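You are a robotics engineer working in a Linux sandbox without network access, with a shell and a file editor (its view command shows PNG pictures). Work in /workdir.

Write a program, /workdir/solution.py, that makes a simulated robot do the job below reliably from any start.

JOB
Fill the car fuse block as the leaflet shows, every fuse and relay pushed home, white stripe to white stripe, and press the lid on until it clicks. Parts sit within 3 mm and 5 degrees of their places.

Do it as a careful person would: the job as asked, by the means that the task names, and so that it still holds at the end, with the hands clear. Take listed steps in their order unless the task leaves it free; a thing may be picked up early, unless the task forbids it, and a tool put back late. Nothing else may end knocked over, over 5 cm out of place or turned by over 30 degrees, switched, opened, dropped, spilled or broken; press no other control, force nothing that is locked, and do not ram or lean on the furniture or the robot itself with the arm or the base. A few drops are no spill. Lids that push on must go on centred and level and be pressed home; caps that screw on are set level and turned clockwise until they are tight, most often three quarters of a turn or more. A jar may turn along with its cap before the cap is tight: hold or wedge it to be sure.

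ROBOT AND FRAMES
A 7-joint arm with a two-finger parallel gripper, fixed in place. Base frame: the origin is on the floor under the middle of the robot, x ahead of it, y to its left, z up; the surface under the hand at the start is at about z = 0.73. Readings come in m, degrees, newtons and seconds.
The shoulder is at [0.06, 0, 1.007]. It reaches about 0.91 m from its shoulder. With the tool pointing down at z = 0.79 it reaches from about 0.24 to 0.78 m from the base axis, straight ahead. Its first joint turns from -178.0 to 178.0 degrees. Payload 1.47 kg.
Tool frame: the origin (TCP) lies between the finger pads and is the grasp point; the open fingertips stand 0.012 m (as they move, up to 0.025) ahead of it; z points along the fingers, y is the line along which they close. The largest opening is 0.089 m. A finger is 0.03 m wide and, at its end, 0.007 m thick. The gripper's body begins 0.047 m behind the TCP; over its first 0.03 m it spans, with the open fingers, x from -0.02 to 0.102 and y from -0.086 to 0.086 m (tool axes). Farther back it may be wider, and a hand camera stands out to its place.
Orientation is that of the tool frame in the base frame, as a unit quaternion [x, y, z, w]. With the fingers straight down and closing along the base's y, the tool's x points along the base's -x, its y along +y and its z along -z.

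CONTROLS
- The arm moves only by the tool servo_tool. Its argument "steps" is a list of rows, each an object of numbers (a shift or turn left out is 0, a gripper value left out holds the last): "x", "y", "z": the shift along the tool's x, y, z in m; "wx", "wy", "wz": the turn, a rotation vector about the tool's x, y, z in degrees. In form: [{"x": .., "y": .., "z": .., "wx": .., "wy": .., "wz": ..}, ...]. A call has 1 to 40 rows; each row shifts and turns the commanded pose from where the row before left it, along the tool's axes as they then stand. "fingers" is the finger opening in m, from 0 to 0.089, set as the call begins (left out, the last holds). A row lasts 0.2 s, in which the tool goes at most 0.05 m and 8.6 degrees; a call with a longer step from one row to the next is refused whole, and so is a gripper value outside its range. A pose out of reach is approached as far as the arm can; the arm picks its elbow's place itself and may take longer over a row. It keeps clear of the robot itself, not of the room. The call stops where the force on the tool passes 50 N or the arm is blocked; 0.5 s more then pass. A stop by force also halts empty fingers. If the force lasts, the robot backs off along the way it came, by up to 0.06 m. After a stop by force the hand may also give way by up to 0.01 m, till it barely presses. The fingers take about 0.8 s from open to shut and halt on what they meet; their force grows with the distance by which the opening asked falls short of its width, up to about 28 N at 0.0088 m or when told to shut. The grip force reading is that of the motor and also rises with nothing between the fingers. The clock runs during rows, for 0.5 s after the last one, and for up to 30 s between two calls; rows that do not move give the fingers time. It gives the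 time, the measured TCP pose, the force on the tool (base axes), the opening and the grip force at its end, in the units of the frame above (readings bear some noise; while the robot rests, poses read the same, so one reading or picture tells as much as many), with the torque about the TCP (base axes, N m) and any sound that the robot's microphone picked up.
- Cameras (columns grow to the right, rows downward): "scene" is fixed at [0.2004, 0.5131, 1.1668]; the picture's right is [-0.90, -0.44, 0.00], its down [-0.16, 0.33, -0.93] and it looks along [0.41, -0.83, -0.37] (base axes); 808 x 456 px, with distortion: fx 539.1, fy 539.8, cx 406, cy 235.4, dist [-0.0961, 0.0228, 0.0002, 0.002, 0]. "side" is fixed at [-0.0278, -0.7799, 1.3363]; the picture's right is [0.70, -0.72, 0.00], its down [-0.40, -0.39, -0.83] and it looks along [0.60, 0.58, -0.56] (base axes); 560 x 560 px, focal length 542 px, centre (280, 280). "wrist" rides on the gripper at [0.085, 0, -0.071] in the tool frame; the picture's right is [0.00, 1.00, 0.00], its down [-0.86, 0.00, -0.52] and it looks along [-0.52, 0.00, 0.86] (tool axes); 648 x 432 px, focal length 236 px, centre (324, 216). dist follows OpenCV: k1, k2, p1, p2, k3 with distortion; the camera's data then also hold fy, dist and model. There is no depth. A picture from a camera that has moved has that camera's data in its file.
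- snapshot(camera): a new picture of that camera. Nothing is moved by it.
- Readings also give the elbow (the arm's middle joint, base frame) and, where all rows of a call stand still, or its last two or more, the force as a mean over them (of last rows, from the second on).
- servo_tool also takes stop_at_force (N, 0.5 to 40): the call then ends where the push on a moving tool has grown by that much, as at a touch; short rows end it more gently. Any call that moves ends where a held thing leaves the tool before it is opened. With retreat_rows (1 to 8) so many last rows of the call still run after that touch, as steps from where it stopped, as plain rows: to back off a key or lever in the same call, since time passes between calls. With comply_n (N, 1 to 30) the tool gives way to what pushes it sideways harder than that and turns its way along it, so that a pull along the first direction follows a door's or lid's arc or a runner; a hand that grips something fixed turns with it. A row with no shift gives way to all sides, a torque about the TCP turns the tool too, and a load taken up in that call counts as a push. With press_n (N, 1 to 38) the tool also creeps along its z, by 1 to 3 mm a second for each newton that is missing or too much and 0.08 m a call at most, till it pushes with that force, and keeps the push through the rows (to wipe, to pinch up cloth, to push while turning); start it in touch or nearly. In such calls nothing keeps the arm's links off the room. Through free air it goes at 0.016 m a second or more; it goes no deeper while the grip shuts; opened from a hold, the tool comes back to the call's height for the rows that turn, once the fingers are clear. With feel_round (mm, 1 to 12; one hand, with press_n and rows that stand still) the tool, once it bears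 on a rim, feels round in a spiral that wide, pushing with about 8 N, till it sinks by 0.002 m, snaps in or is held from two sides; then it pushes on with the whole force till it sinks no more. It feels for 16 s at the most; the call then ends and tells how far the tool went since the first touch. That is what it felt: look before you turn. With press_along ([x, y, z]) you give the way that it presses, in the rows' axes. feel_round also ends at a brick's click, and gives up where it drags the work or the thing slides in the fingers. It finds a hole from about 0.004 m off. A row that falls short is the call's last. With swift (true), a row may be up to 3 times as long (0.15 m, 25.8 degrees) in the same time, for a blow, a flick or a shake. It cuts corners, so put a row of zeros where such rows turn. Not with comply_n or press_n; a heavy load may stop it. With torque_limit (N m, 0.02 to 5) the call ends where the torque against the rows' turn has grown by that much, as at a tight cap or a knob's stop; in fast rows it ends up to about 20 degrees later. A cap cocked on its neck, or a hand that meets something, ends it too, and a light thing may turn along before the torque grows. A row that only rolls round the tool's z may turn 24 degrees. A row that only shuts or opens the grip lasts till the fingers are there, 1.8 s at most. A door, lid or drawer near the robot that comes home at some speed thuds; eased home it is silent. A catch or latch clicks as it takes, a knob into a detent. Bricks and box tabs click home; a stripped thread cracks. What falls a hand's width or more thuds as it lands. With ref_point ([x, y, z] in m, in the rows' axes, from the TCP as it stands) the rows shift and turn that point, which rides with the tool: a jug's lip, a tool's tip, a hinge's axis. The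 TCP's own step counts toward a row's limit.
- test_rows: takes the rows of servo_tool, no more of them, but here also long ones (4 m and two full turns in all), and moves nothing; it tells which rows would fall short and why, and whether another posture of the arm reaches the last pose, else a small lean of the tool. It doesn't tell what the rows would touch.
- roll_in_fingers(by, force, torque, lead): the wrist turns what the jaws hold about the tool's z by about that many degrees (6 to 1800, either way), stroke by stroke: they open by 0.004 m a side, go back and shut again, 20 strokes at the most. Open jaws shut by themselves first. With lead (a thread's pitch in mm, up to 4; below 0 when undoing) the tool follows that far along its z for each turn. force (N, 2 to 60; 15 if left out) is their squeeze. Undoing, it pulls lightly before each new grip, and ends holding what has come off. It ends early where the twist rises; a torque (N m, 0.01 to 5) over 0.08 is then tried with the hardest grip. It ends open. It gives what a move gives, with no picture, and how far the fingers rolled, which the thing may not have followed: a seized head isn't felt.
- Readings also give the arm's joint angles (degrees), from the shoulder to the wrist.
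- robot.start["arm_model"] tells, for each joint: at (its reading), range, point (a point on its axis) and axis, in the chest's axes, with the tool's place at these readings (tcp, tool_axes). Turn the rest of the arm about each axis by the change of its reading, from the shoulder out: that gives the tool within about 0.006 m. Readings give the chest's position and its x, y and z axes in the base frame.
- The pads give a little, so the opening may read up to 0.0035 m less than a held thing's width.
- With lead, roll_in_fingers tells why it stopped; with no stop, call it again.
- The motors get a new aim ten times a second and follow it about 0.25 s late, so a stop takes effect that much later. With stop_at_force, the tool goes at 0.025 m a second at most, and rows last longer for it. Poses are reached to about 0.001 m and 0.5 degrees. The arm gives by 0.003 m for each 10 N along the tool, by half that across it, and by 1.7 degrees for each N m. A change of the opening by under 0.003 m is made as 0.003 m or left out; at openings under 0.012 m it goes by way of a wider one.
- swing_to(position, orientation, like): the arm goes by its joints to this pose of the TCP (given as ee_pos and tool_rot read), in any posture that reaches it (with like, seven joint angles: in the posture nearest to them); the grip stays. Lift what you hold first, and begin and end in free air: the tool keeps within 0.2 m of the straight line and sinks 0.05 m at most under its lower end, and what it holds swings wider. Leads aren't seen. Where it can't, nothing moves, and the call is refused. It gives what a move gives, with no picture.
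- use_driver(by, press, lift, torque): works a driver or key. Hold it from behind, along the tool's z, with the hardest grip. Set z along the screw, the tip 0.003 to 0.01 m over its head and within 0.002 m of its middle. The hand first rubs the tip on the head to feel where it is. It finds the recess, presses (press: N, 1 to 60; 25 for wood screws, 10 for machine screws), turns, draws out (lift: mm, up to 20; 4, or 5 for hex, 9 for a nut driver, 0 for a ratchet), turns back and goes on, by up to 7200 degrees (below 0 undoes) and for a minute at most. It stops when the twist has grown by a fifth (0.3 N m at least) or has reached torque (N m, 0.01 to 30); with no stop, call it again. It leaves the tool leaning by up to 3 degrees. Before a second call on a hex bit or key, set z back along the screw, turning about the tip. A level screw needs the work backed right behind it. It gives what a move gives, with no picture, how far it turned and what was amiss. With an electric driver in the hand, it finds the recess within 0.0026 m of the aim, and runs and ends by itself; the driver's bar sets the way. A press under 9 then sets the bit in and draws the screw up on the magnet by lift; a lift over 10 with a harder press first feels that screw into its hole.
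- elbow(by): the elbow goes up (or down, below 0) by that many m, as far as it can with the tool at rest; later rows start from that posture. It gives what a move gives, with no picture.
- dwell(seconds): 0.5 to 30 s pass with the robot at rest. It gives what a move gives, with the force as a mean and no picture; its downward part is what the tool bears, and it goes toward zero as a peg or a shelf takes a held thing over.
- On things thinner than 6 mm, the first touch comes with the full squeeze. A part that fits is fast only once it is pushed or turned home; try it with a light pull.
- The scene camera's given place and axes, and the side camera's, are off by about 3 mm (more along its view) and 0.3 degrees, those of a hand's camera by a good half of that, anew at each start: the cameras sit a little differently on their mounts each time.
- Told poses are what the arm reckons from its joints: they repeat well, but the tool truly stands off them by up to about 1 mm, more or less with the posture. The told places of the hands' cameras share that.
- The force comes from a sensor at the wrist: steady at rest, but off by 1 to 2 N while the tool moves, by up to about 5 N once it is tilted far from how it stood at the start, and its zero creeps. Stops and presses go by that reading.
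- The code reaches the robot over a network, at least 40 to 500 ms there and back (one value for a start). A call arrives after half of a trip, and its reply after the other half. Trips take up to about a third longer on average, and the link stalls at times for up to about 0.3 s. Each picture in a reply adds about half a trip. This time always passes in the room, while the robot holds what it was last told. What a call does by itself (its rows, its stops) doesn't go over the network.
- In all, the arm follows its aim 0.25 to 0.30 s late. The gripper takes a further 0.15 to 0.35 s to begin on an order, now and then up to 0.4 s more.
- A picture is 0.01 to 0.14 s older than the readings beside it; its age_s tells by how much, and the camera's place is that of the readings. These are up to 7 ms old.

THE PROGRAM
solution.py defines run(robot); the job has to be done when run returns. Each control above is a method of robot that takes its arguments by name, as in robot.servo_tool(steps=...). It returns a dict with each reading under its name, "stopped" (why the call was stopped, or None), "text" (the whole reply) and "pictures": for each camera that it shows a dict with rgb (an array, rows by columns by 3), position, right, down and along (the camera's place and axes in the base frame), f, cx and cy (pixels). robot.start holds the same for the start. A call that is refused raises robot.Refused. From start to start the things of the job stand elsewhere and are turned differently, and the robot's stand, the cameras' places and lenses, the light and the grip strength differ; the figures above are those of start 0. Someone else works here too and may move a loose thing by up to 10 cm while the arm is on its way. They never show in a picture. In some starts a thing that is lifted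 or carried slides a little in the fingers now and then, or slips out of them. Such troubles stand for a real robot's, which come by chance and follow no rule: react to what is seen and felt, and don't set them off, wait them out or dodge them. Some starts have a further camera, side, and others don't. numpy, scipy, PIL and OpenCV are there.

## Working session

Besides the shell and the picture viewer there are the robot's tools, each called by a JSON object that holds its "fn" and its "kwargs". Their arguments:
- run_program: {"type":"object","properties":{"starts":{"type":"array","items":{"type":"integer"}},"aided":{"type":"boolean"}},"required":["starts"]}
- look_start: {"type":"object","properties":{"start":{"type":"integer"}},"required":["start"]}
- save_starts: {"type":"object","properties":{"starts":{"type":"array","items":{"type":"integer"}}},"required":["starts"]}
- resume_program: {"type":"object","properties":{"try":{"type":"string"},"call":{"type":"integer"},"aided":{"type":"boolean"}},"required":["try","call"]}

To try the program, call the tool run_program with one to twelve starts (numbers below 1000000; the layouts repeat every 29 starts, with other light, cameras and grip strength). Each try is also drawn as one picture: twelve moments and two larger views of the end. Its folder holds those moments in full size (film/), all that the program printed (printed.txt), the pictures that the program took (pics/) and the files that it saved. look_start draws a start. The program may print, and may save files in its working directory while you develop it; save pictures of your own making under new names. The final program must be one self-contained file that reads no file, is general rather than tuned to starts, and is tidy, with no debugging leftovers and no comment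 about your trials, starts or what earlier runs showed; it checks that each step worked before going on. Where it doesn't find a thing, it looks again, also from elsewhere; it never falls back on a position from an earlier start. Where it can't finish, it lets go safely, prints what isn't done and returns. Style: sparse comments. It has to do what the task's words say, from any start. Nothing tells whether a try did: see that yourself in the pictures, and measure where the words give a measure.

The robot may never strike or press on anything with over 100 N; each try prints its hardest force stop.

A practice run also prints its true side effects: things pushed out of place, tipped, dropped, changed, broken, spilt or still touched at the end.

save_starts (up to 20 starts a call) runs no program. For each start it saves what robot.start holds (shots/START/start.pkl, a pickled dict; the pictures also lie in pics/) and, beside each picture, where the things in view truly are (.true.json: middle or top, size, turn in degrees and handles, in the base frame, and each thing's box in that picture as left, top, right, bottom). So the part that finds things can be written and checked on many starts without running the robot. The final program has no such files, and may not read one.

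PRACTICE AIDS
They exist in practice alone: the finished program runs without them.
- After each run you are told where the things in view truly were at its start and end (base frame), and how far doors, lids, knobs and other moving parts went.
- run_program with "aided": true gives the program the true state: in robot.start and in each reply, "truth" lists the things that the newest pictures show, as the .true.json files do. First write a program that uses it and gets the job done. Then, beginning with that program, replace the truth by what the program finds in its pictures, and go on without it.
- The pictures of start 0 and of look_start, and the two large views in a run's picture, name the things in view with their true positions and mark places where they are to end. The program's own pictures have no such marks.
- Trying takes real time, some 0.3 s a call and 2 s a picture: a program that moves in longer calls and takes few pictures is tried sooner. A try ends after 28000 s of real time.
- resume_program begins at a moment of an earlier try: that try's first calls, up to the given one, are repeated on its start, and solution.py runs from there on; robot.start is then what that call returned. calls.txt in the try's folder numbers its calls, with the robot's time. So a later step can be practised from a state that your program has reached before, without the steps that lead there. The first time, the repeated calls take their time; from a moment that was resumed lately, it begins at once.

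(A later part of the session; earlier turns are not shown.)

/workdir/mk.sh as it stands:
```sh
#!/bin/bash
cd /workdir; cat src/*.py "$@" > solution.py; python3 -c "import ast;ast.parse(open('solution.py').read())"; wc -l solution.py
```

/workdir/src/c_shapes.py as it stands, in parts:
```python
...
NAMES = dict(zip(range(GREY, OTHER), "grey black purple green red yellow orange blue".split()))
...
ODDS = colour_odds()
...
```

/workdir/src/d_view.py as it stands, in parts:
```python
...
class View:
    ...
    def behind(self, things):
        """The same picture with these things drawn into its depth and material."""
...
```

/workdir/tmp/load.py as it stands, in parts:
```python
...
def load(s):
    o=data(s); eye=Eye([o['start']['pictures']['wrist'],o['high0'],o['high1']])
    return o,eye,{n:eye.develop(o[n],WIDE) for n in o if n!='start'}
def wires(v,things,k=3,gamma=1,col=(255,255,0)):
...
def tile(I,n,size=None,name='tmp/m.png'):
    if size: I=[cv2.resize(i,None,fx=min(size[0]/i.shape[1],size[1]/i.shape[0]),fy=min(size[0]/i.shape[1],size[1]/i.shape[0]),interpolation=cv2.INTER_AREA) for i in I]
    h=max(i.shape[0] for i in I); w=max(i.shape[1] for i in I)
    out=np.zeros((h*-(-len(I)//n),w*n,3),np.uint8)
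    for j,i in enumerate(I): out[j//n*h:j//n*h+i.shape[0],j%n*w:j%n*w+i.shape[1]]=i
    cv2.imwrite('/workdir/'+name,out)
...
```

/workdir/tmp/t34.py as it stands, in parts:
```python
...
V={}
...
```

```bash
cd /workdir && cat src/i_job.py; cat exp/dev.py; cat exp/e8.py exp/e9.py; cat tmp/t34.py
```

```text
# ---------------------------------------------------------------- the job

TOUCH, HELD_PUSH, FIRM_PUSH = 3, 20, 44
ON_TABLE = ("rest", "stand")
PATIENCE = 24


class Job:
    def __init__(self, robot):
        self.arm = Arm(robot)
        self.bench = Bench(self.arm)
        self.planner = self.grip = None

    def lower(self, tool, beyond=0.0, **options):
        """Comes down to a pose, ready to stop at a touch; gives how far above it the hand ended."""
        out = way_out(tool)
        legs = [(shifted(tool, lift * out), step) for lift, step in ((0.025, 0.02), (0.006, 0.005), (-beyond, 0.0015))]
        self.arm.move(*[leg for leg in legs[:2] if leg[0][2, 3] < self.arm.aim[2, 3]], legs[2],
                      stop_at_force=TOUCH, **options)
        return (self.arm.aim - tool)[:3, 3] @ out

    def withdraw(self):
        out = shifted(self.arm.aim, 0.02 * way_out(self.arm.aim))
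        self.arm.move((out, 0.007), (self.arm.above(out), 0.025))

    def fail(self, why):
        self.planner.shunned.append(self.arm.aim)
        self.bench.doubts.append(apply(self.arm.aim, 0.02 * Z))
        raise Snag(why)

    def approach(self, part, grip):
        """Hovers over a part, makes sure of it and its neighbours, and gives the hand's pose for the grip."""
        bench = self.bench
        self.arm.travel(part.pose @ grip["hold"])
        view = bench.look()
        if not bench.audit(view, part.middle):
            raise Snag("things have moved")
        if part.shape is not LID and (seen := bench.sight(view, part)) is not None:
            part.pose = striped([view], part.moved(seen))
            if not alike(seen, part.pose, 0.001, 1):
                raise Snag("the stripe is on another side")
        for each in bench.loose:
            each.trusted = False
        return part.pose @ grip["hold"]

    def drag(self, move):
        arm, part = self.arm, move.part
        way = move.target @ inv(part.pose)
        tool = self.approach(part, move.grip)
        if abs(self.lower(tool, 0.006, fingers=0.0)) > 0.005:
            self.fail("the fingertips missed the part")
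        arm.shift(-MM * Z)
        arm.move((way @ arm.aim, 0.003), stop_at_force=4)
        self.planner.shunned.append(tool)
        self.bench.doubts.append(apply(way, part.middle))
        self.withdraw()

    def take(self, part, grip):
        arm, bench = self.arm, self.bench
        tool = self.approach(part, grip)
        unloaded = arm.force
        pads = np.vstack([corners(b) for b in finger_boxes(grip["width"], FINGER[:1])])
        spare = apply(tool, pads)[:, 2].min() - part.middle[2] + 0.004
        feel = part.shape is FUSE and abs(part.pose[2, 1]) > 0.99 and spare < 0.003
        short = self.lower(tool, spare + 0.003 if feel else 0, fingers=float(grip["opening"]))
        if short > 0.003:
            self.fail("the fingers met something on the way down")
        if feel and arm.state["stopped"]:
            part.pose = shifted(part.pose, np.clip(short + spare, -0.0015, 0.0015) * Z)
        if feel or arm.state["stopped"]:
            arm.shift(max(spare if feel else 0, 0.0006) * Z, 0.002)
        arm.fingers(0)
        if abs(arm.width - grip["width"]) > 0.005 + 0.5 * (grip["opening"] - grip["width"] - 0.006):
            arm.fingers(grip["opening"])
            self.fail("the fingers did not close on the part")
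        arm.load, self.grip = part.moved(inv(arm.aim) @ part.pose), grip
        bench.doubts += [t.middle for t in bench.loose if t is not part and apart(t, [part]) < 0.0015]
        bench.remove(part)
        if part.shape is not LID and apart(part, [bench.large[BOARD]]) < 0.003 and not self.comes_free(unloaded):
            self.prise(unloaded)
        up = shifted(arm.aim, 0.015 * Z)
        arm.move((up, 0.005), (arm.above(up), 0.02))

    def comes_free(self, unloaded):
        """Lifts the load a little; if the board comes along, sets it down again."""
        self.arm.shift(0.004 * Z, 0.002, still=2)
        free = unloaded[2] - self.arm.force[2] < 1
        if not free:
            self.arm.shift(-0.004 * Z, 0.002)
        return free

    def stroke(self, step, count, unloaded):
        """Turns the load step by step, bearing on it so that the board stays put."""
        arm = self.arm
        for each in [np.eye(4)] + [step] * count:
            arm.move((shifted(each @ arm.aim, GIVE * (arm.force - unloaded - 10 * Z)), 0.02))
        arm.move((arm.tool, 0.008))

    def prise(self, unloaded):
        """Works a wedged part loose: twists it in a relay's hole, or tips it over the blade that a slot has caught."""
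        arm, held = self.arm, self.arm.aim @ self.arm.load.pose
        blades = apply(inv(self.bench.large[BOARD].pose) @ held, [0.008 * X, -0.008 * X]) / MM
        if blades[:, 0].mean() < HOLE + 18:
            askew = wrap(4 * turn_between(Z, X, blades[0] - blades[1]))
            self.stroke(turned(held[:3, 3], Z, np.copysign(8, askew)), 5, unloaded)
        else:
            axis = held[:3, 1] * np.copysign(1, np.diff(np.abs(blades[:, 1:2] - RAILS).min(1)))
            for stroke in range(4):
                if stroke:
                    back = turned(apply(arm.aim, arm.load.middle), axis, -24) @ arm.aim
                    arm.load.pose = inv(back) @ arm.aim @ arm.load.pose
                    arm.fingers(self.grip["opening"])
                    arm.move((back, 0.02))
                    arm.fingers(0)
                self.stroke(turned(held[:3, 3], axis, 8), 3, unloaded)
        if not self.comes_free(unloaded):
            self.release()
        self.fail("the part was wedged")

    def carry(self, move):
        """Brings the load over its place and gives the move as it then stands."""
        arm, bench = self.arm, self.bench
        for _ in range(4):
            base = self.base_of(move)
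            before = base.pose
            arm.travel(move.target @ inv(arm.load.pose))
            if bench.audit(bench.look(), move.target[:3, 3]):
                return move if move.kind in ON_TABLE else move._replace(target=base.pose @ inv(before) @ move.target)
            move = self.planner.place(move.part, self.grip, bench.seats(arm.load), bench.large[BOARD], bench.things())
            if not move.part:
                break
        raise Snag("there is no way to put the part in place")

    def base_of(self, move):
        return self.bench.large[FUSE_BLOCK if move.kind == "seat" else BOARD]

    def enter(self, move):
        """Feels the blades, or the lid's rim, into their place."""
        arm, base = self.arm, self.base_of(move)
        place = inv(base.pose) @ move.target
        depth = (BLOCK_TOP - LEDGE) * MM if arm.load.shape is LID else 0.012
        early = self.lower(shifted(move.target @ inv(arm.load.pose), (depth + 0.008) * Z), still=1)
        if early > 0.004:
            self.fail("something is in the way")
        if arm.state["stopped"]:
            arm.shift(0.004 * Z, still=1)
        view = self.bench.look()
        clear = [view.behind(self.bench.things(base))]
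        seen = fit(clear, base.shape.edges, base.pose[None], (3, 2, 1.5, 1.5), LEVEL, hold=10)[0][0]
        home = arm.aim @ inv(self.bench.tool_of(view)) @ seen @ place @ inv(arm.load.pose)
        arm.move((shifted(home, (arm.aim - home)[2, 3] * Z), 0.004))
        short, push = self.lower(home, 0.002), HELD_PUSH if move.kind == "seat" else TOUCH
        on_top = short > depth - 0.004
        sank = arm.bear(push, home[2, 3] - 0.002) if on_top or push > TOUCH else 0
        if on_top and sank < 0.0025 and not arm.heard:
            top = arm.tool[2, 3]
            arm.move(still=2, press_n=push, feel_round=5, press_along=(-arm.aim[2, :3]).tolist())
            arm.aim = arm.tool
            if "sank" not in str(arm.state["stopped"]) and not arm.heard and top - arm.tool[2, 3] < 0.006:
                self.fail("the part does not go in")

    def release(self):
        arm = self.arm
        put, arm.load = arm.load.moved(arm.aim @ arm.load.pose), None
        arm.fingers(max(self.grip["opening"], arm.width + 0.006))
        self.withdraw()
        return put

    def push_home(self, part, seat):
        """Presses on a part, or on the lid's handle, with the shut fingertips; tells whether it is home."""
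        arm, home = self.arm, part.moved(seat)
        grips = touches(arm.kin, home, apply(seat, part.shape.body[1, 2] * Z))
        costs = 3 * grips["cost"] + self.planner.risk(home, grips, self.bench.things(part))
        tool = seat @ grips["hold"][np.argmin(costs + [gap(arm.aim, seat @ hold)[1] / 3000 for hold in grips["hold"]])]
        arm.travel(shifted(tool, 0.03 * Z))
        arm.fingers(0)
        if self.lower(tool, 0.004) > 0.015:
            self.fail("something is in the way")
        arm.bear(FIRM_PUSH, tool[2, 3] - 0.006)
        flush = part.shape is not LID and abs((arm.tool - tool)[2, 3]) < 0.0016
        self.withdraw()
        return arm.heard or flush

    def perform(self, move):
        arm, bench = self.arm, self.bench
        arm.heard = False
        if move.kind == "drag":
            return self.drag(move)
        put = move.part
        if move.kind != "push":
            self.take(move.part, move.grip)
            move = self.carry(move)
            arm.heard = False
            if move.kind not in ON_TABLE:
                self.enter(move)
            elif self.lower(move.target @ inv(arm.load.pose), 0.008) > 0.01:
                self.fail("something is in the way")
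            put = self.release()
            if move.kind == "hole":
                bench.doubts.append(put.middle)
            if move.kind != "seat":
                return bench.add(put.moved(move.target))
            bench.add(put)
        if not arm.heard and not self.push_home(put, move.target):
            self.fail("the part does not click home")
        bench.mark_seated(put, move.target)

    def recover(self):
        """Gets the hand empty and up again."""
        arm, bench = self.arm, self.bench
        with contextlib.suppress(Snag):
            self.withdraw()
            if arm.load:
                self.lay_down()
        if arm.lost:
            bench.mislay(arm.lost)
            arm.lost = None
            self.withdraw()

    def lay_down(self):
        arm = self.arm
        held = arm.load.moved(arm.aim @ arm.load.pose)
        for spot, bearing in self.planner.spots(held, self.bench.things(), 0.17 if held.shape is LID else 0.09):
            put = held.moved(pose(spot, rot(Z, bearing - arm.kin.polar(held.middle)[0]) @ held.pose[:3, :3]))
            with contextlib.suppress(Snag):
                arm.travel(shifted(put.pose, -arm.ground.over(put) * Z) @ inv(held.pose) @ arm.aim)
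                break
        if arm.load:
            self.lower(shifted(arm.aim, -arm.ground.over(held.moved(arm.aim @ arm.load.pose)) * Z), 0.008)
            self.bench.mislay(self.release())

    def step(self):
        """Clears up what is in doubt and makes the next move."""
        bench = self.bench
        for _ in range(12):
            if bench.doubts:
                bench.recount(bench.doubts[-1])
        wanted = {LEAFLET[row][1][column] for row, column in bench.due()}
        for colour in wanted & set(bench.missing()):
            bench.search(colour)
        if not wanted:
            bench.locate(bench.large[LID])
        move = self.planner.choose(bench)
        if not move.part:
            bench.doubts += [part.middle for part in bench.loose if bench.seats(part)]
            raise Snag("no part that is due can be found and taken")
        self.perform(move)
        for thing in bench.large.values():
            thing.trusted = False

    def work(self):
        bench = self.bench
        bench.survey()
        self.planner = Planner(self.arm.kin, self.arm.ground)
        tries, reason = Counter(), Snag("no move brought a part nearer to its place")
        while not bench.closed:
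            tries[len(bench.seated)] += 1
            if tries[len(bench.seated)] > PATIENCE:
                raise reason
            try:
                self.step()
            except Snag as snag:
                reason = snag
                self.recover()

    def stand_clear(self):
        arm = self.arm
        with contextlib.suppress(Snag):
            if arm.load:
                self.lay_down()
            arm.shift(0.06 * Z + 0.06 * unit(arm.kin.shoulder - arm.aim[:3, 3]), fingers=WIDE)

    def undone(self):
        parts = [f"{NAMES[colour]} {'fuse' if row else 'relay'}" for row, (_, colours) in enumerate(LEAFLET)
                 for column, colour in enumerate(colours) if (row, column) not in self.bench.seated]
        return ", ".join(parts + ["lid"])


def run(robot):
    job = Job(robot)
    try:
        job.work()
    except (Snag, robot.Refused) as reason:
        print(f"Not fitted: {job.undone()} ({reason}).")
    job.stand_clear()


# DEV ONLY
import pickle,sys,time,os
np.set_printoptions(precision=1,suppress=True,linewidth=200)
LOG=open('log.txt','w'); PICS=[]; TRUTH=[]
def log(*a): print(*a,file=LOG,flush=True)
def tilt(t): return np.degrees(np.arccos(np.clip(t[2,2],-1,1)))
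def yaw(t): return np.degrees(np.arctan2(t[1,0],t[0,0]))
def bboxc(th):
    c=th.shape.corners; return apply(th.pose,(c.min(0)+c.max(0))/2)
def name(t): return {FUSE_BLOCK:'block',BOARD:'board',LID:'lid'}.get(t.shape) or NAMES[t.colour]
Thing.__repr__=lambda t:f"<{name(t)} {bboxc(t)*1000} t{tilt(t.pose):.0f} y{yaw(t.pose):.0f}>"
LIMIT=[2800,15]; SNAGS=[]
class Halt(BaseException): pass
class Spy:
    def __init__(s,r): s.r=r; s.start=r.start; s.Refused=r.Refused; s.w=.0888
    def __getattr__(s,n):
        def call(**k):
            f=sys._getframe(1); st=[]
            while f and len(st)<4:
                if f.f_code.co_name not in('move','swing_joints','picture','<listcomp>','shift','traced'): st.append(f.f_code.co_name)
                f=f.f_back
            st='<'.join(st[:2])
            try: r=getattr(s.r,n)(**k)
            except s.r.Refused as e: log('   REFUSED',n,st,e); raise
            if n=='snapshot':
                p=dict(r['pictures'][k['camera']]); p['rgb']=None; p['w']=s.w; p['truth']=r.get('truth'); PICS.append(p); log('   pic',len(PICS),st); TRUTH[:]=r.get('truth') or []
            elif n=='test_rows':
                if 'short' in r['text']: log('   test',len(k['steps']),re.sub(r'\(1 is at the shoulder\)|would fall short: [^(]*','',r['text'])[:80])
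            else:
                if r['time_s']>LIMIT[0] or len(SNAGS)>LIMIT[1]: raise Halt()
                s.w=r['grip_width']; o={a:(round(b,4) if isinstance(b,float) else b) for a,b in k.items() if a not in('steps','position','orientation','like','press_along')}
                log('  ',r['time_s'],st,o or '',np.array(r['ee_pos'])*1000,'F',np.array(r.get('mean force',r['wrist_force'])),'w %.1f'%(s.w*1000),(r['stopped'] or '')[:60],np.array(r['joint angles']).astype(int) if st.startswith(('swing','travel')) else '',*[l for l in r['text'].split('\n') if l.startswith(('heard','the tool went'))])
< truncated lines 322-360 >
...3], [0.414, 0.695, 0.73], [0.419, 0.704, 0.73], [0.423, 0.713, 0.73], [0.428, 0.722, 0.73], [0.432, 0.731, 0.73], [0.437, 0.739, 0.73], [0.441, 0.748, 0.73], [0.446, 0.757, 0.73], [0.45, 0.766, 0.73], [0.455, 0.775, 0.73], [0.46, 0.784, 0.73], [0.464, 0.793, 0.73], [0.469, 0.802, 0.73], [0.473, 0.811, 0.73], [0.478, 0.82, 0.73], [0.482, 0.829, 0.73], [0.487, 0.837, 0.73], [0.491, 0.846, 0.73], [0.257, 0.404, 0.73], [0.262, 0.413, 0.73], [0.266, 0.422, 0.73], [0.27, 0.431, 0.73], [0.275, 0.44, 0.73], [0.279, 0.449, 0.73], [0.284, 0.458, 0.73], [0.288, 0.467, 0.73], [0.292, 0.476, 0.73], [0.297, 0.485, 0.73], [0.301, 0.494, 0.73], [0.305, 0.503, 0.73], [0.31, 0.512, 0.73], [0.314, 0.521, 0.73], [0.319, 0.53, 0.73], [0.323, 0.539, 0.73], [0.327, 0.548, 0.73], [0.332, 0.557, 0.73], [0.336, 0.566, 0.73], [0.341, 0.575, 0.73], [0.345, 0.584, 0.73], [0.349, 0.593, 0.73], [0.354, 0.602, 0.73], [0.358, 0.611, 0.73], [0.362, 0.62, 0.73], [0.367, 0.629, 0.73], [0.371, 0.638, 0.73], [0.376, 0.647, 0.73], [0.38, 0.656, 0.73], [0.384, 0.665, 0.73], [0.389, 0.674, 0.73], [0.393, 0.683, 0.73], [0.398, 0.692, 0.73], [0.402, 0.701, 0.73], [0.406, 0.71, 0.73], [0.411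, 0.719, 0.73], [0.415, 0.728, 0.73], [0.419, 0.737, 0.73], [0.424, 0.746, 0.73], [0.428, 0.755, 0.73], [0.433, 0.764, 0.73], [0.437, 0.773, 0.73], [0.441, 0.782, 0.73], [0.446, 0.791, 0.73], [0.45, 0.8, 0.73], [0.455, 0.809, 0.73], [0.459, 0.818, 0.73], [0.463, 0.827, 0.73], [0.468, 0.836, 0.73], [0.472, 0.845, 0.73], [0.476, 0.854, 0.73], [0.481, 0.863, 0.73], [0.254, 0.417, 0.73], [0.259, 0.426, 0.73], [0.263, 0.435, 0.73], [0.267, 0.444, 0.73], [0.271, 0.453, 0.73], [0.276, 0.462, 0.73], [0.28, 0.471, 0.73], [0.284, 0.48, 0.73], [0.288, 0.489, 0.73], [0.292, 0.498, 0.73], [0.297, 0.507, 0.73], [0.301, 0.516, 0.73], [0.305, 0.526, 0.73], [0.309, 0.535, 0.73], [0.314, 0.544, 0.73], [0.318, 0.553, 0.73], [0.322, 0.562, 0.73], [0.326, 0.571, 0.73], [0.33, 0.58, 0.73], [0.335, 0.589, 0.73], [0.339, 0.598, 0.73], [0.343, 0.607, 0.73], [0.347, 0.616, 0.73], [0.352, 0.625, 0.73], [0.356, 0.634, 0.73], [0.36, 0.643, 0.73], [0.364, 0.652, 0.73], [0.369, 0.662, 0.73], [0.373, 0.671, 0.73], [0.377, 0.68, 0.73], [0.381, 0.689, 0.73], [0.385, 0.698, 0.73], [0.39, 0.707, 0.73], [0.394, 0.716, 0.73], [0.398, 0.725, 0.73], [0.402, 0.734, 0.73], [0.407, 0.743, 0.73], [0.411, 0.752, 0.73], [0.415, 0.761, 0.73], [0.419, 0.77, 0.73], [0.423, 0.779, 0.73], [0.428, 0.788, 0.73], [0.432, 0.797, 0.73], [0.436, 0.807, 0.73], [0.44, 0.816, 0.73], [0.445, 0.825, 0.73], [0.449, 0.834, 0.73], [0.453, 0.843, 0.73], [0.251, 0.429, 0.73], [0.255, 0.438, 0.73], [0.259, 0.448, 0.73], [0.263, 0.457, 0.73], [0.267, 0.466, 0.73], [0.272, 0.475, 0.73], [0.276, 0.484, 0.73], [0.28, 0.493, 0.73], [0.284, 0.502, 0.73], [0.288, 0.511, 0.73], [0.292, 0.521, 0.73], [0.296, 0.53, 0.73], [0.3, 0.539, 0.73], [0.304, 0.548, 0.73], [0.308, 0.557, 0.73], [0.312, 0.566, 0.73], [0.316, 0.575, 0.73], [0.32, 0.585, 0.73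], [0.324, 0.594, 0.73], [0.328, 0.603, 0.73], [0.333, 0.612, 0.73], [0.337, 0.621, 0.73], [0.341, 0.63, 0.73], [0.345, 0.639, 0.73], [0.349, 0.649, 0.73], [0.353, 0.658, 0.73], [0.357, 0.667, 0.73], [0.361, 0.676, 0.73], [0.365, 0.685, 0.73], [0.369, 0.694, 0.73], [0.373, 0.703, 0.73], [0.377, 0.712, 0.73], [0.381, 0.722, 0.73], [0.385, 0.731, 0.73], [0.389, 0.74, 0.73], [0.394, 0.749, 0.73], [0.398, 0.758, 0.73], [0.402, 0.767, 0.73], [0.406, 0.776, 0.73], [0.41, 0.786, 0.73], [0.414, 0.795, 0.73], [0.418, 0.804, 0.73], [0.422, 0.813, 0.73], [0.248, 0.442, 0.73], [0.251, 0.451, 0.73], [0.255, 0.46, 0.73], [0.259, 0.469, 0.73], [0.263, 0.479, 0.73], [0.267, 0.488, 0.73], [0.271, 0.497, 0.73], [0.275, 0.506, 0.73], [0.279, 0.515, 0.73], [0.283, 0.525, 0.73], [0.287, 0.534, 0.73], [0.291, 0.543, 0.73], [0.294, 0.552, 0.73], [0.298, 0.561, 0.73], [0.302, 0.571, 0.73], [0.306, 0.58, 0.73], [0.31, 0.589, 0.73], [0.314, 0.598, 0.73], [0.318, 0.607, 0.73], [0.322, 0.617, 0.73], [0.326, 0.626, 0.73], [0.33, 0.635, 0.73], [0.334, 0.644, 0.73], [0.337, 0.653, 0.73], [0.341, 0.663, 0.73], [0.345, 0.672, 0.73], [0.349, 0.681, 0.73], [0.353, 0.69, 0.73], [0.357, 0.699, 0.73], [0.361, 0.709, 0.73], [0.365, 0.718, 0.73], [0.369, 0.727, 0.73], [0.373, 0.736, 0.73], [0.376, 0.746, 0.73], [0.38, 0.755, 0.73], [0.384, 0.764, 0.73], [0.388, 0.773, 0.73], [0.392, 0.782, 0.73], [0.396, 0.792, 0.73], [0.244, 0.454, 0.73], [0.247, 0.463, 0.73], [0.251, 0.473, 0.73], [0.255, 0.482, 0.73], [0.259, 0.491, 0.73], [0.262, 0.501, 0.73], [0.266, 0.51, 0.73], [0.27, 0.519, 0.73], [0.274, 0.528, 0.73], [0.277, 0.538, 0.73], [0.281, 0.547, 0.73], [0.285, 0.556, 0.73], [0.289, 0.565, 0.73], [0.292, 0.575, 0.73], [0.296, 0.584, 0.73], [0.3, 0.593, 0.73], [0.303, 0.603, 0.73], [0.307, 0.612, 0.73], [0.311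, 0.621, 0.73], [0.315, 0.63, 0.73], [0.318, 0.64, 0.73], [0.322, 0.649, 0.73], [0.326, 0.658, 0.73], [0.33, 0.667, 0.73], [0.333, 0.677, 0.73], [0.337, 0.686, 0.73], [0.341, 0.695, 0.73], [0.345, 0.705, 0.73], [0.348, 0.714, 0.73], [0.352, 0.723, 0.73], [0.356, 0.732, 0.73], [0.36, 0.742, 0.73], [0.363, 0.751, 0.73], [0.367, 0.76, 0.73], [0.371, 0.769, 0.73], [0.375, 0.779, 0.73], [0.232, 0.448, 0.73], [0.236, 0.457, 0.73], [0.239, 0.467, 0.73], [0.243, 0.476, 0.73], [0.246, 0.485, 0.73], [0.25, 0.495, 0.73], [0.254, 0.504, 0.73], [0.257, 0.513, 0.73], [0.261, 0.523, 0.73], [0.264, 0.532, 0.73], [0.268, 0.541, 0.73], [0.271, 0.551, 0.73], [0.275, 0.56, 0.73], [0.279, 0.569, 0.73], [0.282, 0.579, 0.73], [0.286, 0.588, 0.73], [0.289, 0.597, 0.73], [0.293, 0.607, 0.73], [0.297, 0.616, 0.73], [0.3, 0.625, 0.73], [0.304, 0.635, 0.73], [0.307, 0.644, 0.73], [0.311, 0.653, 0.73], [0.314, 0.663, 0.73], [0.318, 0.672, 0.73], [0.322, 0.681, 0.73], [0.325, 0.691, 0.73], [0.329, 0.7, 0.73], [0.332, 0.709, 0.73], [0.336, 0.719, 0.73], [0.34, 0.728, 0.73], [0.343, 0.737, 0.73], [0.347, 0.747, 0.73], [0.35, 0.756, 0.73], [0.221, 0.442, 0.73], [0.224, 0.451, 0.73], [0.228, 0.46, 0.73], [0.231, 0.47, 0.73], [0.234, 0.479, 0.73], [0.238, 0.489, 0.73], [0.241, 0.498, 0.73], [0.245, 0.507, 0.73], [0.248, 0.517, 0.73], [0.252, 0.526, 0.73], [0.255, 0.536, 0.73], [0.258, 0.545, 0.73], [0.262, 0.554, 0.73], [0.265, 0.564, 0.73], [0.269, 0.573, 0.73], [0.272, 0.583, 0.73], [0.275, 0.592, 0.73], [0.279, 0.601, 0.73], [0.282, 0.611, 0.73], [0.286, 0.62, 0.73], [0.289, 0.629, 0.73], [0.293, 0.639, 0.73], [0.296, 0.648, 0.73], [0.299, 0.658, 0.73], [0.303, 0.667, 0.73], [0.306, 0.676, 0.73], [0.31, 0.686, 0.73], [0.313, 0.695, 0.73], [0.317, 0.705, 0.73], [0.32, 0.714, 0.73], [0.323, 0.723, 0.73],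 [0.327, 0.733, 0.73], [0.33, 0.742, 0.73], [0.21, 0.435, 0.73], [0.213, 0.444, 0.73], [0.216, 0.454, 0.73], [0.22, 0.463, 0.73], [0.223, 0.473, 0.73], [0.226, 0.482, 0.73], [0.229, 0.492, 0.73], [0.233, 0.501, 0.73], [0.236, 0.51, 0.73], [0.239, 0.52, 0.73], [0.242, 0.529, 0.73], [0.246, 0.539, 0.73], [0.249, 0.548, 0.73], [0.252, 0.558, 0.73], [0.255, 0.567, 0.73], [0.259, 0.577, 0.73], [0.262, 0.586, 0.73], [0.265, 0.596, 0.73], [0.268, 0.605, 0.73], [0.272, 0.614, 0.73], [0.275, 0.624, 0.73], [0.278, 0.633, 0.73], [0.281, 0.643, 0.73], [0.285, 0.652, 0.73], [0.288, 0.662, 0.73], [0.291, 0.671, 0.73], [0.294, 0.681, 0.73], [0.298, 0.69, 0.73], [0.301, 0.7, 0.73], [0.304, 0.709, 0.73], [0.307, 0.718, 0.73], [0.199, 0.428, 0.73], [0.202, 0.437, 0.73], [0.205, 0.447, 0.73], [0.208, 0.456, 0.73], [0.211, 0.466, 0.73], [0.215, 0.475, 0.73], [0.218, 0.485, 0.73], [0.221, 0.494, 0.73], [0.224, 0.504, 0.73], [0.227, 0.513, 0.73], [0.23, 0.523, 0.73], [0.233, 0.532, 0.73], [0.236, 0.542, 0.73], [0.239, 0.552, 0.73], [0.242, 0.561, 0.73], [0.245, 0.571, 0.73], [0.249, 0.58, 0.73], [0.252, 0.59, 0.73], [0.255, 0.599, 0.73], [0.258, 0.609, 0.73], [0.261, 0.618, 0.73], [0.264, 0.628, 0.73], [0.267, 0.637, 0.73], [0.27, 0.647, 0.73], [0.273, 0.656, 0.73], [0.276, 0.666, 0.73], [0.279, 0.675, 0.73], [0.282, 0.685, 0.73], [0.286, 0.694, 0.73], [0.289, 0.704, 0.73], [0.189, 0.421, 0.73], [0.192, 0.43, 0.73], [0.194, 0.44, 0.73], [0.197, 0.449, 0.73], [0.2, 0.459, 0.73], [0.203, 0.468, 0.73], [0.206, 0.478, 0.73], [0.209, 0.488, 0.73], [0.212, 0.497, 0.73], [0.215, 0.507, 0.73], [0.218, 0.516, 0.73], [0.221, 0.526, 0.73], [0.224, 0.535, 0.73], [0.227, 0.545, 0.73], [0.23, 0.555, 0.73], [0.232, 0.564, 0.73], [0.235, 0.574, 0.73], [0.238, 0.583, 0.73], [0.241, 0.593, 0.73], [0.244, 0.602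, 0.73], [0.247, 0.612, 0.73], [0.25, 0.621, 0.73], [0.253, 0.631, 0.73], [0.256, 0.641, 0.73], [0.259, 0.65, 0.73], [0.262, 0.66, 0.73], [0.265, 0.669, 0.73], [0.268, 0.679, 0.73], [0.271, 0.688, 0.73], [0.179, 0.413, 0.73], [0.181, 0.423, 0.73], [0.184, 0.432, 0.73], [0.187, 0.442, 0.73], [0.19, 0.452, 0.73], [0.192, 0.461, 0.73], [0.195, 0.471, 0.73], [0.198, 0.481, 0.73], [0.201, 0.49, 0.73], [0.203, 0.5, 0.73], [0.206, 0.509, 0.73], [0.209, 0.519, 0.73], [0.212, 0.529, 0.73], [0.214, 0.538, 0.73], [0.217, 0.548, 0.73], [0.22, 0.557, 0.73], [0.223, 0.567, 0.73], [0.225, 0.577, 0.73], [0.228, 0.586, 0.73], [0.231, 0.596, 0.73], [0.234, 0.605, 0.73], [0.236, 0.615, 0.73], [0.239, 0.625, 0.73], [0.242, 0.634, 0.73], [0.245, 0.644, 0.73], [0.247, 0.654, 0.73], [0.25, 0.663, 0.73], [0.253, 0.673, 0.73], [0.256, 0.682, 0.73], [0.169, 0.406, 0.73], [0.174, 0.425, 0.73], [0.176, 0.435, 0.73], [0.179, 0.444, 0.73], [0.182, 0.454, 0.73], [0.184, 0.464, 0.73], [0.187, 0.473, 0.73], [0.189, 0.483, 0.73], [0.192, 0.493, 0.73], [0.195, 0.502, 0.73], [0.197, 0.512, 0.73], [0.2, 0.521, 0.73], [0.202, 0.531, 0.73], [0.205, 0.541, 0.73], [0.208, 0.55, 0.73], [0.21, 0.56, 0.73], [0.213, 0.57, 0.73], [0.215, 0.579, 0.73], [0.218, 0.589, 0.73], [0.22, 0.599, 0.73], [0.223, 0.608, 0.73], [0.226, 0.618, 0.73], [0.228, 0.628, 0.73], [0.231, 0.637, 0.73], [0.233, 0.647, 0.73], [0.236, 0.657, 0.73], [0.239, 0.666, 0.73], [0.159, 0.398, 0.73], [0.169, 0.437, 0.73], [0.171, 0.446, 0.73], [0.174, 0.456, 0.73], [0.176, 0.466, 0.73], [0.179, 0.475, 0.73], [0.181, 0.485, 0.73], [0.183, 0.495, 0.73], [0.186, 0.504, 0.73], [0.188, 0.514, 0.73], [0.191, 0.524, 0.73], [0.193, 0.534, 0.73], [0.195, 0.543, 0.73], [0.198, 0.553, 0.73], [0.2, 0.563, 0.73], [0.203, 0.572, 0.73], [0.205, 0.582, 0.73], [0.208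, 0.592, 0.73], [0.21, 0.601, 0.73], [0.212, 0.611, 0.73], [0.215, 0.621, 0.73], [0.217, 0.631, 0.73], [0.22, 0.64, 0.73], [0.222, 0.65, 0.73], [0.163, 0.448, 0.73], [0.166, 0.458, 0.73], [0.168, 0.468, 0.73], [0.17, 0.477, 0.73], [0.172, 0.487, 0.73], [0.175, 0.497, 0.73], [0.177, 0.507, 0.73], [0.179, 0.516, 0.73], [0.181, 0.526, 0.73], [0.184, 0.536, 0.73], [0.186, 0.546, 0.73], [0.188, 0.555, 0.73], [0.19, 0.565, 0.73], [0.193, 0.575, 0.73], [0.195, 0.585, 0.73], [0.197, 0.594, 0.73], [0.199, 0.604, 0.73], [0.202, 0.614, 0.73], [0.204, 0.623, 0.73], [0.206, 0.633, 0.73], [0.208, 0.643, 0.73], [0.158, 0.46, 0.73], [0.16, 0.469, 0.73], [0.162, 0.479, 0.73], [0.164, 0.489, 0.73], [0.166, 0.499, 0.73], [0.168, 0.509, 0.73], [0.17, 0.518, 0.73], [0.172, 0.528, 0.73], [0.174, 0.538, 0.73], [0.176, 0.548, 0.73], [0.179, 0.557, 0.73], [0.181, 0.567, 0.73], [0.183, 0.577, 0.73], [0.185, 0.587, 0.73], [0.187, 0.597, 0.73], [0.189, 0.606, 0.73], [0.191, 0.616, 0.73], [0.193, 0.626, 0.73], [0.152, 0.471, 0.73], [0.153, 0.481, 0.73], [0.155, 0.491, 0.73], [0.157, 0.501, 0.73], [0.159, 0.51, 0.73], [0.161, 0.52, 0.73], [0.163, 0.53, 0.73], [0.165, 0.54, 0.73], [0.167, 0.55, 0.73], [0.169, 0.559, 0.73], [0.171, 0.569, 0.73], [0.173, 0.579, 0.73], [0.174, 0.589, 0.73], [0.176, 0.599, 0.73], [0.178, 0.609, 0.73], [0.18, 0.618, 0.73], [0.145, 0.482, 0.73], [0.147, 0.492, 0.73], [0.149, 0.502, 0.73], [0.15, 0.512, 0.73], [0.152, 0.522, 0.73], [0.154, 0.532, 0.73], [0.156, 0.542, 0.73], [0.157, 0.551, 0.73], [0.159, 0.561, 0.73], [0.161, 0.571, 0.73], [0.162, 0.581, 0.73], [0.164, 0.591, 0.73], [0.166, 0.601, 0.73], [0.168, 0.61, 0.73], [0.138, 0.494, 0.73], [0.14, 0.504, 0.73], [0.141, 0.513, 0.73], [0.143, 0.523, 0.73], [0.144, 0.533, 0.73], [0.146, 0.543, 0.73], [0.148, 0.553, 0.73],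 [0.149, 0.563, 0.73], [0.151, 0.573, 0.73], [0.152, 0.583, 0.73], [0.154, 0.593, 0.73], [0.131, 0.505, 0.73], [0.132, 0.515, 0.73], [0.134, 0.525, 0.73], [0.135, 0.535, 0.73], [0.137, 0.545, 0.73], [0.138, 0.554, 0.73], [0.139, 0.564, 0.73], [0.141, 0.574, 0.73], [0.142, 0.584, 0.73], [0.123, 0.516, 0.73], [0.125, 0.526, 0.73], [0.126, 0.536, 0.73], [0.127, 0.546, 0.73], [0.128, 0.556, 0.73], [0.129, 0.566, 0.73], [0.131, 0.576, 0.73], [0.115, 0.527, 0.73], [0.116, 0.537, 0.73], [0.117, 0.547, 0.73], [0.119, 0.557, 0.73], [0.12, 0.567, 0.73], [0.106, 0.528, 0.73], [0.107, 0.538, 0.73], [0.108, 0.548, 0.73], [0.109, 0.558, 0.73], [0.098, 0.539, 0.73], [0.098, 0.549, 0.73]])
    b.large={FUSE_BLOCK:Thing(FUSE_BLOCK,pose([.576,.209,.73],rot(Z,-128))),BOARD:Thing(BOARD,pose([.497,.427,.73],rot(Z,-44.96342749823322)))}
    b.seated={(r,c):Thing(shape_of(k),np.eye(4),k) for r,(_,ks) in enumerate(LEAFLET) for c,k in enumerate(ks)}
    arm.shift(b.large[FUSE_BLOCK].pose[:3,:2]@OFFSET-.008*Z,still=2); arm.fingers(.089); arm.shift(.06*Z)
    b.eye=Eye(b.overview(20)+b.overview(0)+b.overview(10))
    b.mislay(Thing(LID,shifted(arm.aim,-.1*Z)))
    b.doubts=[]
Bench.survey=survey
_fp=find_perched_lid
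def find_perched_lid(*a):
    r=_fp(*a); log('PERCHED',r,truth('lid')); return r
LIMIT[:]=[1500,3]

def run(robot):
    job=Job(Spy(robot)); arm=job.arm; b=job.bench; P=Planner(arm.kin,None)
    survey(b)
    for rep in range(2):
        for h in (.25,.36): b.look_round(np.array(truth('lid')[0][1]) if truth('lid') else b.large[LID].middle,(-50,50),-.03,h)
        b.look_round(np.array(truth('lid')[0][1]),(-115,0,115),.12,.24)
        if rep: break
        t=truth('lid')[0]; c=np.array(t[1]); T=pose([c[0],c[1],.9],rot(Z,20)@DOWN)
        d=unit(np.r_[c[:2]-[.576,.209],0])
        arm.travel(shifted(T,-.03*d)); arm.fingers(0); job.lower(shifted(T,-.03*d-.12*Z)); arm.shift(-.002*Z); arm.shift(.02*d,.004); arm.shift(.08*Z)
    pickle.dump(PICS,open('pics.pkl','wb'))
exec(open('/workdir/tmp/load.py').read())
V={}
for n,d in pickle.load(open('/workdir/tmp/lid31.pkl','rb')).items(): V[n]=View.__new__(View); V[n].__dict__=d
B=Thing(FUSE_BLOCK,pose([.576,.209,.73],rot(Z,-128)))
known=[B]+[Thing(shape_of(k),B.pose@pose(np.array([COLUMNS[c],y,40])*MM),k) for y,ks in LEAFLET for c,k in enumerate(ks)]
if 't34' in sys.argv[0]:
  I=[]
  for ns in ((4,5),(6,7),(8,9,10)):
    views=[V[n] for n in ns]
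    grid=lattice([.64,.16],.16,.005,.73+np.arange(.04,.125,.005))
    votes=ndimage.gaussian_filter(vote([v.behind(known) for v in views],HANDLE,grid,1),1)
    print(ns,votes.max(),grid[np.unravel_index(votes.argmax(),votes.shape)]*1000, [(int(grid[k,0,0,2]*1000),round(float(votes[k].max()),2)) for k in range(0,17,2)])
    lid,s=find_perched_lid(views,known,np.array([.64,.16]),.73); print(lid.middle*1000,tilt(lid.pose),yaw(lid.pose),s)
    v=views[0].behind(known).seeking(HANDLE); I+=[wires(v,[lid],1),np.uint8(np.dstack([v.share]*3)*255)]
  tile(I,2,(486,324))
```

```bash
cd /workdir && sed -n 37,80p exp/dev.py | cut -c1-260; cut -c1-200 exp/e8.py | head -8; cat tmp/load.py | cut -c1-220
```

```text
def truth(word,near=None):
    return [(t['name'],t['centre'],t['yaw'],t['tilt'],t['foot_top_z']) for t in TRUTH if word in t['name'] and (near is None or np.linalg.norm(np.array(t['centre'])[:2]-near[:2])<.06)]
def lean(T): return int(round(np.degrees(np.arccos(np.clip(-T[2,2],-1,1)))*(1 if T[2,0]>-.01 else -1)))
def d6(T): return f"{T[:3,3]*1000}{np.degrees(rotvec(T[:3,:3]))}"
def mv(m): return f'push {m.part}' if m.kind=='push' else f"{m.kind} {m.cost:.2f} {m.part} lean {lean(m.part.pose@m.grip['hold'])},{lean(m.target@m.grip['hold'])} w{m.grip['width']*1000:.0f} g{m.grip['cost']:.2f} -> {m.target[:3,3]*1000}" if m.part else 'NO MO
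def hook(cls,n,pre=None,post=None):
    f=getattr(cls,n)
    def traced(*a,**k):
        x=pre(*a) if pre else None
        r=f(*a,**k)
        if post: post(r,x,*a)
        return r
    setattr(cls,n,traced)
def _snag(s,m): Exception.__init__(s,m); m.startswith('no move br') or log('SNAG',m) or SNAGS.append(m)
Snag.__init__=_snag
hook(Job,'perform',lambda s,m,*a:log('MOVE',mv(m)))
hook(Planner,'place',None,lambda r,x,*a:log('REPLACE',mv(r)))
hook(Job,'lower',None,lambda r,x,*a:log('   short %.1f'%(r*1000)))
def _g(r,x,s):
    if s.arm.load: log(' held',s.arm.load.moved(s.tool_of(r)@s.arm.load.pose),truth(name(s.arm.load),s.arm.aim[:3,3]))
hook(Bench,'look',None,_g)
hook(Bench,'recount',lambda s,*a:list(s.loose),lambda r,x,s,*a:log('RECOUNT',a[0]*1000,'old',[t for t in x if t not in s.loose],'new',[t for t in s.loose if t not in x],'missing',[NAMES[c] for c in s.missing()]))
hook(Bench,'locate',lambda s,t:t.pose,lambda r,x,s,t:log('LOCATE',t,d6(inv(x)@t.pose)))
hook(Bench,'survey',None,lambda r,x,s:log('SURVEY',s.z,s.things(),s.missing()))
hook(Bench,'sight',None,lambda r,x,s,v,p:r is None and log(' unsighted',p,'pic',len(PICS)))
hook(Bench,'track',lambda s,v:{t:t.pose for t in s.large.values()},lambda r,x,s,v:[log(' tracked',t,d6(inv(p)@t.pose)) for t,p in x.items() if gap(p,t.pose)[0]>.0018])
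_run=run
def run(robot):
    try: _run(Spy(robot)); print(dict(Counter(SNAGS)))
    except Halt: print('HALTED',dict(Counter(SNAGS)))
    finally: pickle.dump(PICS,open('pics.pkl','wb'))


OFFSET=(.0,.075)
def survey(b):
    arm=b.arm; T=arm.tool
    g=arm.ground=Ground.__new__(Ground); g.kin,g.z,g.horizon,g.bare=arm.kin,.73,np.array([9.0, 9.0, 9.0, 9.0, 9.0, 9.0, 9.0, 9.0, 9.0, 9.0, 9.0, 9.0, 9.0, 9.0, 9.0, 9.0, 9.0, 9.0, 9.0, 9.0, 9.0, 9.0, 
    b.large={FUSE_BLOCK:Thing(FUSE_BLOCK,pose([.576,.209,.73],rot(Z,-128))),BOARD:Thing(BOARD,pose([.497,.427,.73],rot(Z,-44.96342749823322)))}
    b.seated={(r,c):Thing(shape_of(k),np.eye(4),k) for r,(_,ks) in enumerate(LEAFLET) for c,k in enumerate(ks)}
import glob,pickle,sys,time
sys.path.insert(0,'/workdir/tmp')
for _f in sorted(glob.glob('/workdir/src/*.py')): exec(compile(open(_f).read(),_f,'exec'))
np.set_printoptions(precision=2,suppress=True,linewidth=220)
SETS=sorted(int(f.split('/s')[-1][:-4]) for f in glob.glob('/workdir/data/s*.pkl'))
def data(s): return pickle.load(open(f'/workdir/data/s{s}.pkl','rb'))
def load(s):
    o=data(s); eye=Eye([o['start']['pictures']['wrist'],o['high0'],o['high1']])
    return o,eye,{n:eye.develop(o[n],WIDE) for n in o if n!='start'}
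def wires(v,things,k=3,gamma=1,col=(255,255,0)):
    out=cv2.resize(np.clip(255*(np.clip(v.rgb[...,::-1],0,255)/255)**gamma,0,255).astype(np.uint8),None,fx=k,fy=k,interpolation=cv2.INTER_CUBIC)
    for th in things:
      for b,m in th.shape.pieces:
        t=th.pose; c=v.project(apply(t,corners(b)))[0]; eye=apply(inv(t),v.camera[:3,3]); C=corners(b)
        for i in range(8):
            for ax,j in enumerate((4,2,1)):
                if i&j: continue
                vis=any((eye[a]>b[1,a] and C[i,a]==b[1,a]) or (eye[a]<b[0,a] and C[i,a]==b[0,a]) for a in range(3) if a!=ax)
                if vis: cv2.line(out,tuple(np.rint((c[i]+.5)*k-.5).astype(int)),tuple(np.rint((c[i|j]+.5)*k-.5).astype(int)),(0,0,255) if m==WHITE else (255,0,255) if m==METAL else col,1)
    return out
def tile(I,n,size=None,name='tmp/m.png'):
    if size: I=[cv2.resize(i,None,fx=min(size[0]/i.shape[1],size[1]/i.shape[0]),fy=min(size[0]/i.shape[1],size[1]/i.shape[0]),interpolation=cv2.INTER_AREA) for i in I]
    h=max(i.shape[0] for i in I); w=max(i.shape[1] for i in I)
    out=np.zeros((h*-(-len(I)//n),w*n,3),np.uint8)
    for j,i in enumerate(I): out[j//n*h:j//n*h+i.shape[0],j%n*w:j%n*w+i.shape[1]]=i
    cv2.imwrite('/workdir/'+name,out)
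def truths(o):
    L=[]
    for n in o:
        for t in (o[n]['truth'] or []):
            if not any(u['name']==t['name'] and np.linalg.norm(np.subtract(u['centre'],t['centre']))<.008 for u in L): L.append(t)
    return L
def bboxc(th):
    c=th.shape.corners; return apply(th.pose,(c.min(0)+c.max(0))/2)
def tilt(t): return np.degrees(np.arccos(np.clip(t[2,2],-1,1)))
def yaw(t): return np.degrees(np.arctan2(t[1,0],t[0,0]))
def scene(s):
    big,parts,kd,hor,bare=pickle.load(open('/workdir/tmp/scenes.pkl','rb'))[s]; kin=Kinematics.__new__(Kinematics); kin.__dict__=kd
    g=Ground.__new__(Ground); g.kin,g.z,g.horizon,g.bare=kin,.73,hor,bare
    return kin,g,[Thing(sh,t) for sh,t in zip((FUSE_BLOCK,BOARD,LID),big)],[Thing(shape_of(c),p,c) for c,p in parts]
class Run:
    """pictures of a dev run; pic(n) 1-based as in log"""
    def __init__(s,name):
        s.dir='/workdir/runs/'+name; s.P=pickle.load(open(s.dir+'/pics.pkl','rb'))
        s.files=sorted((f for f in glob.glob(s.dir+'/pics/*_wrist.png') if not f.endswith('/000_wrist.png')),key=lambda f:int(f.split('/')[-1].split('_')[0]))
        s.eye=Eye([s.pic(i) for i in (1,2,3)])
    def pic(s,n): return dict(s.P[n-1],rgb=cv2.imread(s.files[n-1])[...,::-1].copy())
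    def view(s,n): return s.eye.develop(s.pic(n),s.P[n-1]['w'])
    def tool(s,n): return told_camera(s.P[n-1])@inv(TOLD_MOUNT)
```

```bash
cd /workdir && grep -n "pic\|PERCHED" runs/031_start4/log.txt | cut -c1-120 | head -30; python3 - <<'E'
import pickle
P=pickle.load(open('/workdir/runs/031_start4/pics.pkl','rb'))
for i,p in enumerate(P,1): print(i,[round(x,3) for x in p['position']],[(t['centre'],t['yaw'],t['tilt']) for t in p['truth'] or [] if 'lid' in t['name']])
print(sorted(pickle.load(open('/workdir/tmp/lid31.pkl','rb'))))
E
cat > tmp/t35.py <<'E'
exec(open('/workdir/tmp/t34.py').read())
I=[]
for n in (8,9,10):
    v=V[n].behind(known)
    odds=ODDS[HANDLE][v.cell]
    r=[m for m in (TABLE,RAIL,OTHER,TINT,*NAMES)]
    sh=odds/(odds+ODDS[v.label,v.cell]+ODDS[TINT][v.cell]+.3*ODDS[r].sum(0)[v.cell])
    I+=[wires(v,[],1),np.uint8(np.dstack([sh]*3)*255)]
tile(I,2,(648,432))
E
python3 tmp/t35.py
```

```text
5:   pic 1 overview<survey
7:   pic 2 overview<survey
9:   pic 3 overview<survey
11:   pic 4 look<look_round
13:   pic 5 look<look_round
15:   pic 6 look<look_round
17:   pic 7 look<look_round
19:   pic 8 look<look_round
21:   pic 9 look<look_round
23:   pic 10 look<look_round
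32:   pic 11 look<look_round
34:   pic 12 look<look_round
36:   pic 13 look<look_round
38:   pic 14 look<look_round
40:   pic 15 look<look_round
42:   pic 16 look<look_round
44:   pic 17 look<look_round
1 [np.float64(0.558), np.float64(0.183), np.float64(1.151)] [([0.648, 0.16, 0.787], -129.0, 32)]
2 [np.float64(0.591), np.float64(0.002), np.float64(1.152)] [([0.648, 0.16, 0.787], -129.0, 32)]
3 [np.float64(0.581), np.float64(0.094), np.float64(1.152)] [([0.648, 0.16, 0.787], -129.0, 32)]
4 [np.float64(0.625), np.float64(0.178), np.float64(0.981)] [([0.648, 0.16, 0.787], -129.0, 32)]
5 [np.float64(0.635), np.float64(0.135), np.float64(0.98)] [([0.648, 0.16, 0.787], -129.0, 32)]
6 [np.float64(0.635), np.float64(0.136), np.float64(1.091)] [([0.648, 0.16, 0.787], -129.0, 32)]
7 [np.float64(0.624), np.float64(0.177), np.float64(1.091)] [([0.648, 0.16, 0.787], -129.0, 32)]
8 [np.float64(0.628), np.float64(0.04), np.float64(0.971)] [([0.648, 0.16, 0.787], -129.0, 32)]
9 [np.float64(0.765), np.float64(0.194), np.float64(0.972)] [([0.648, 0.16, 0.787], -129.0, 32)]
10 [np.float64(0.568), np.float64(0.252), np.float64(0.971)] [([0.648, 0.16, 0.787], -129.0, 32)]
11 [np.float64(0.634), np.float64(0.136), np.float64(0.98)] [([0.648, 0.16, 0.787], -129.0, 32)]
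12 [np.float64(0.624), np.float64(0.178), np.float64(0.98)] [([0.648, 0.16, 0.787], -129.0, 32)]
13 [np.float64(0.624), np.float64(0.178), np.float64(1.091)] [([0.648, 0.16, 0.787], -129.0, 32)]
14 [np.float64(0.634), np.float64(0.135), np.float64(1.09)] [([0.648, 0.16, 0.787], -129.0, 32)]
15 [np.float64(0.568), np.float64(0.253), np.float64(0.97)] [([0.648, 0.16, 0.787], -129.0, 32)]
16 [np.float64(0.765), np.float64(0.194), np.float64(0.971)] [([0.648, 0.16, 0.787], -129.0, 32)]
17 [np.float64(0.629), np.float64(0.04), np.float64(0.971)] [([0.648, 0.16, 0.787], -129.0, 32)]Traceback (most recent call last):
  File "<stdin>", line 4, in <module>
FileNotFoundError: [Errno 2] No such file or directory: '/workdir/tmp/lid31.pkl'
Traceback (most recent call last):
  File "/workdir/tmp/t35.py", line 1, in <module>
    exec(open('/workdir/tmp/t34.py').read())
    ~~~~^^^^^^^^^^^^^^^^^^^^^^^^^^^^^^^^^^^^
  File "<string>", line 3, in <module>
FileNotFoundError: [Errno 2] No such file or directory: '/workdir/tmp/lid31.pkl'
```

View /workdir/tmp/m.png

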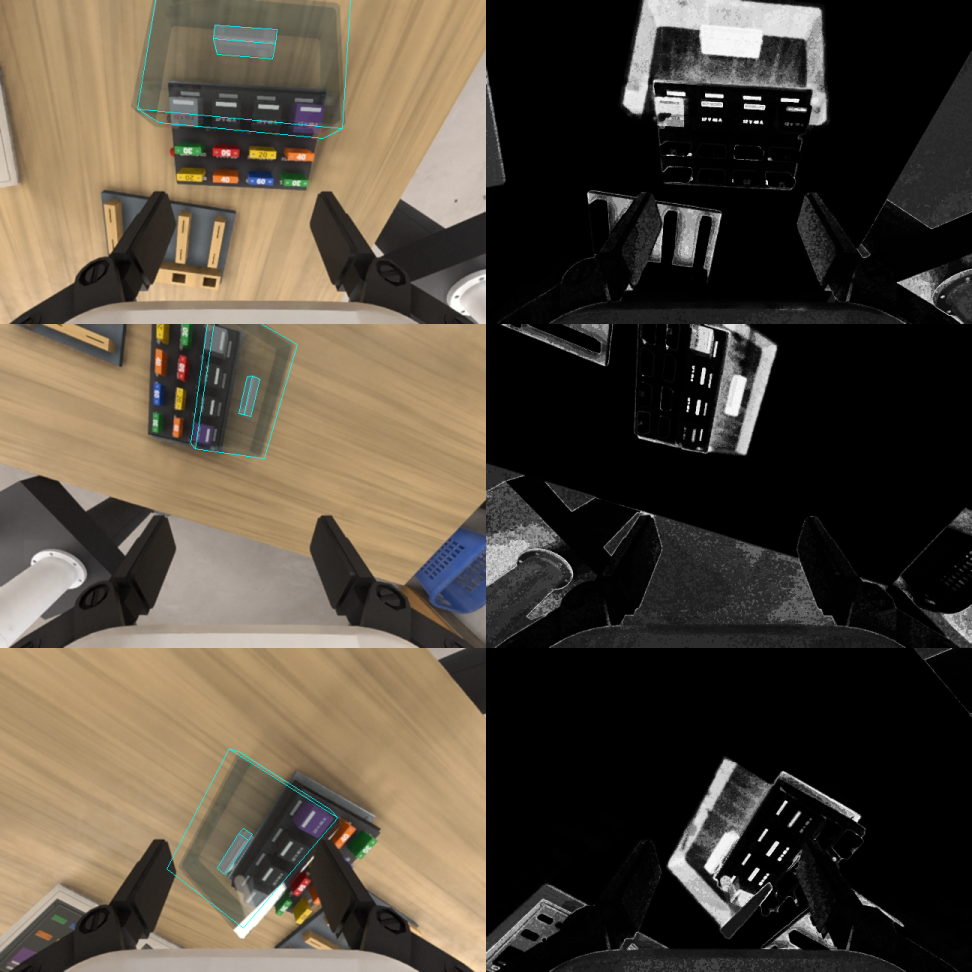

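```bash
cd /workdir && mkdir -p bak && cp -r src bak/src_ctx6 && ./mk.sh exp/dev.py
```

```text
1838 solution.py
```

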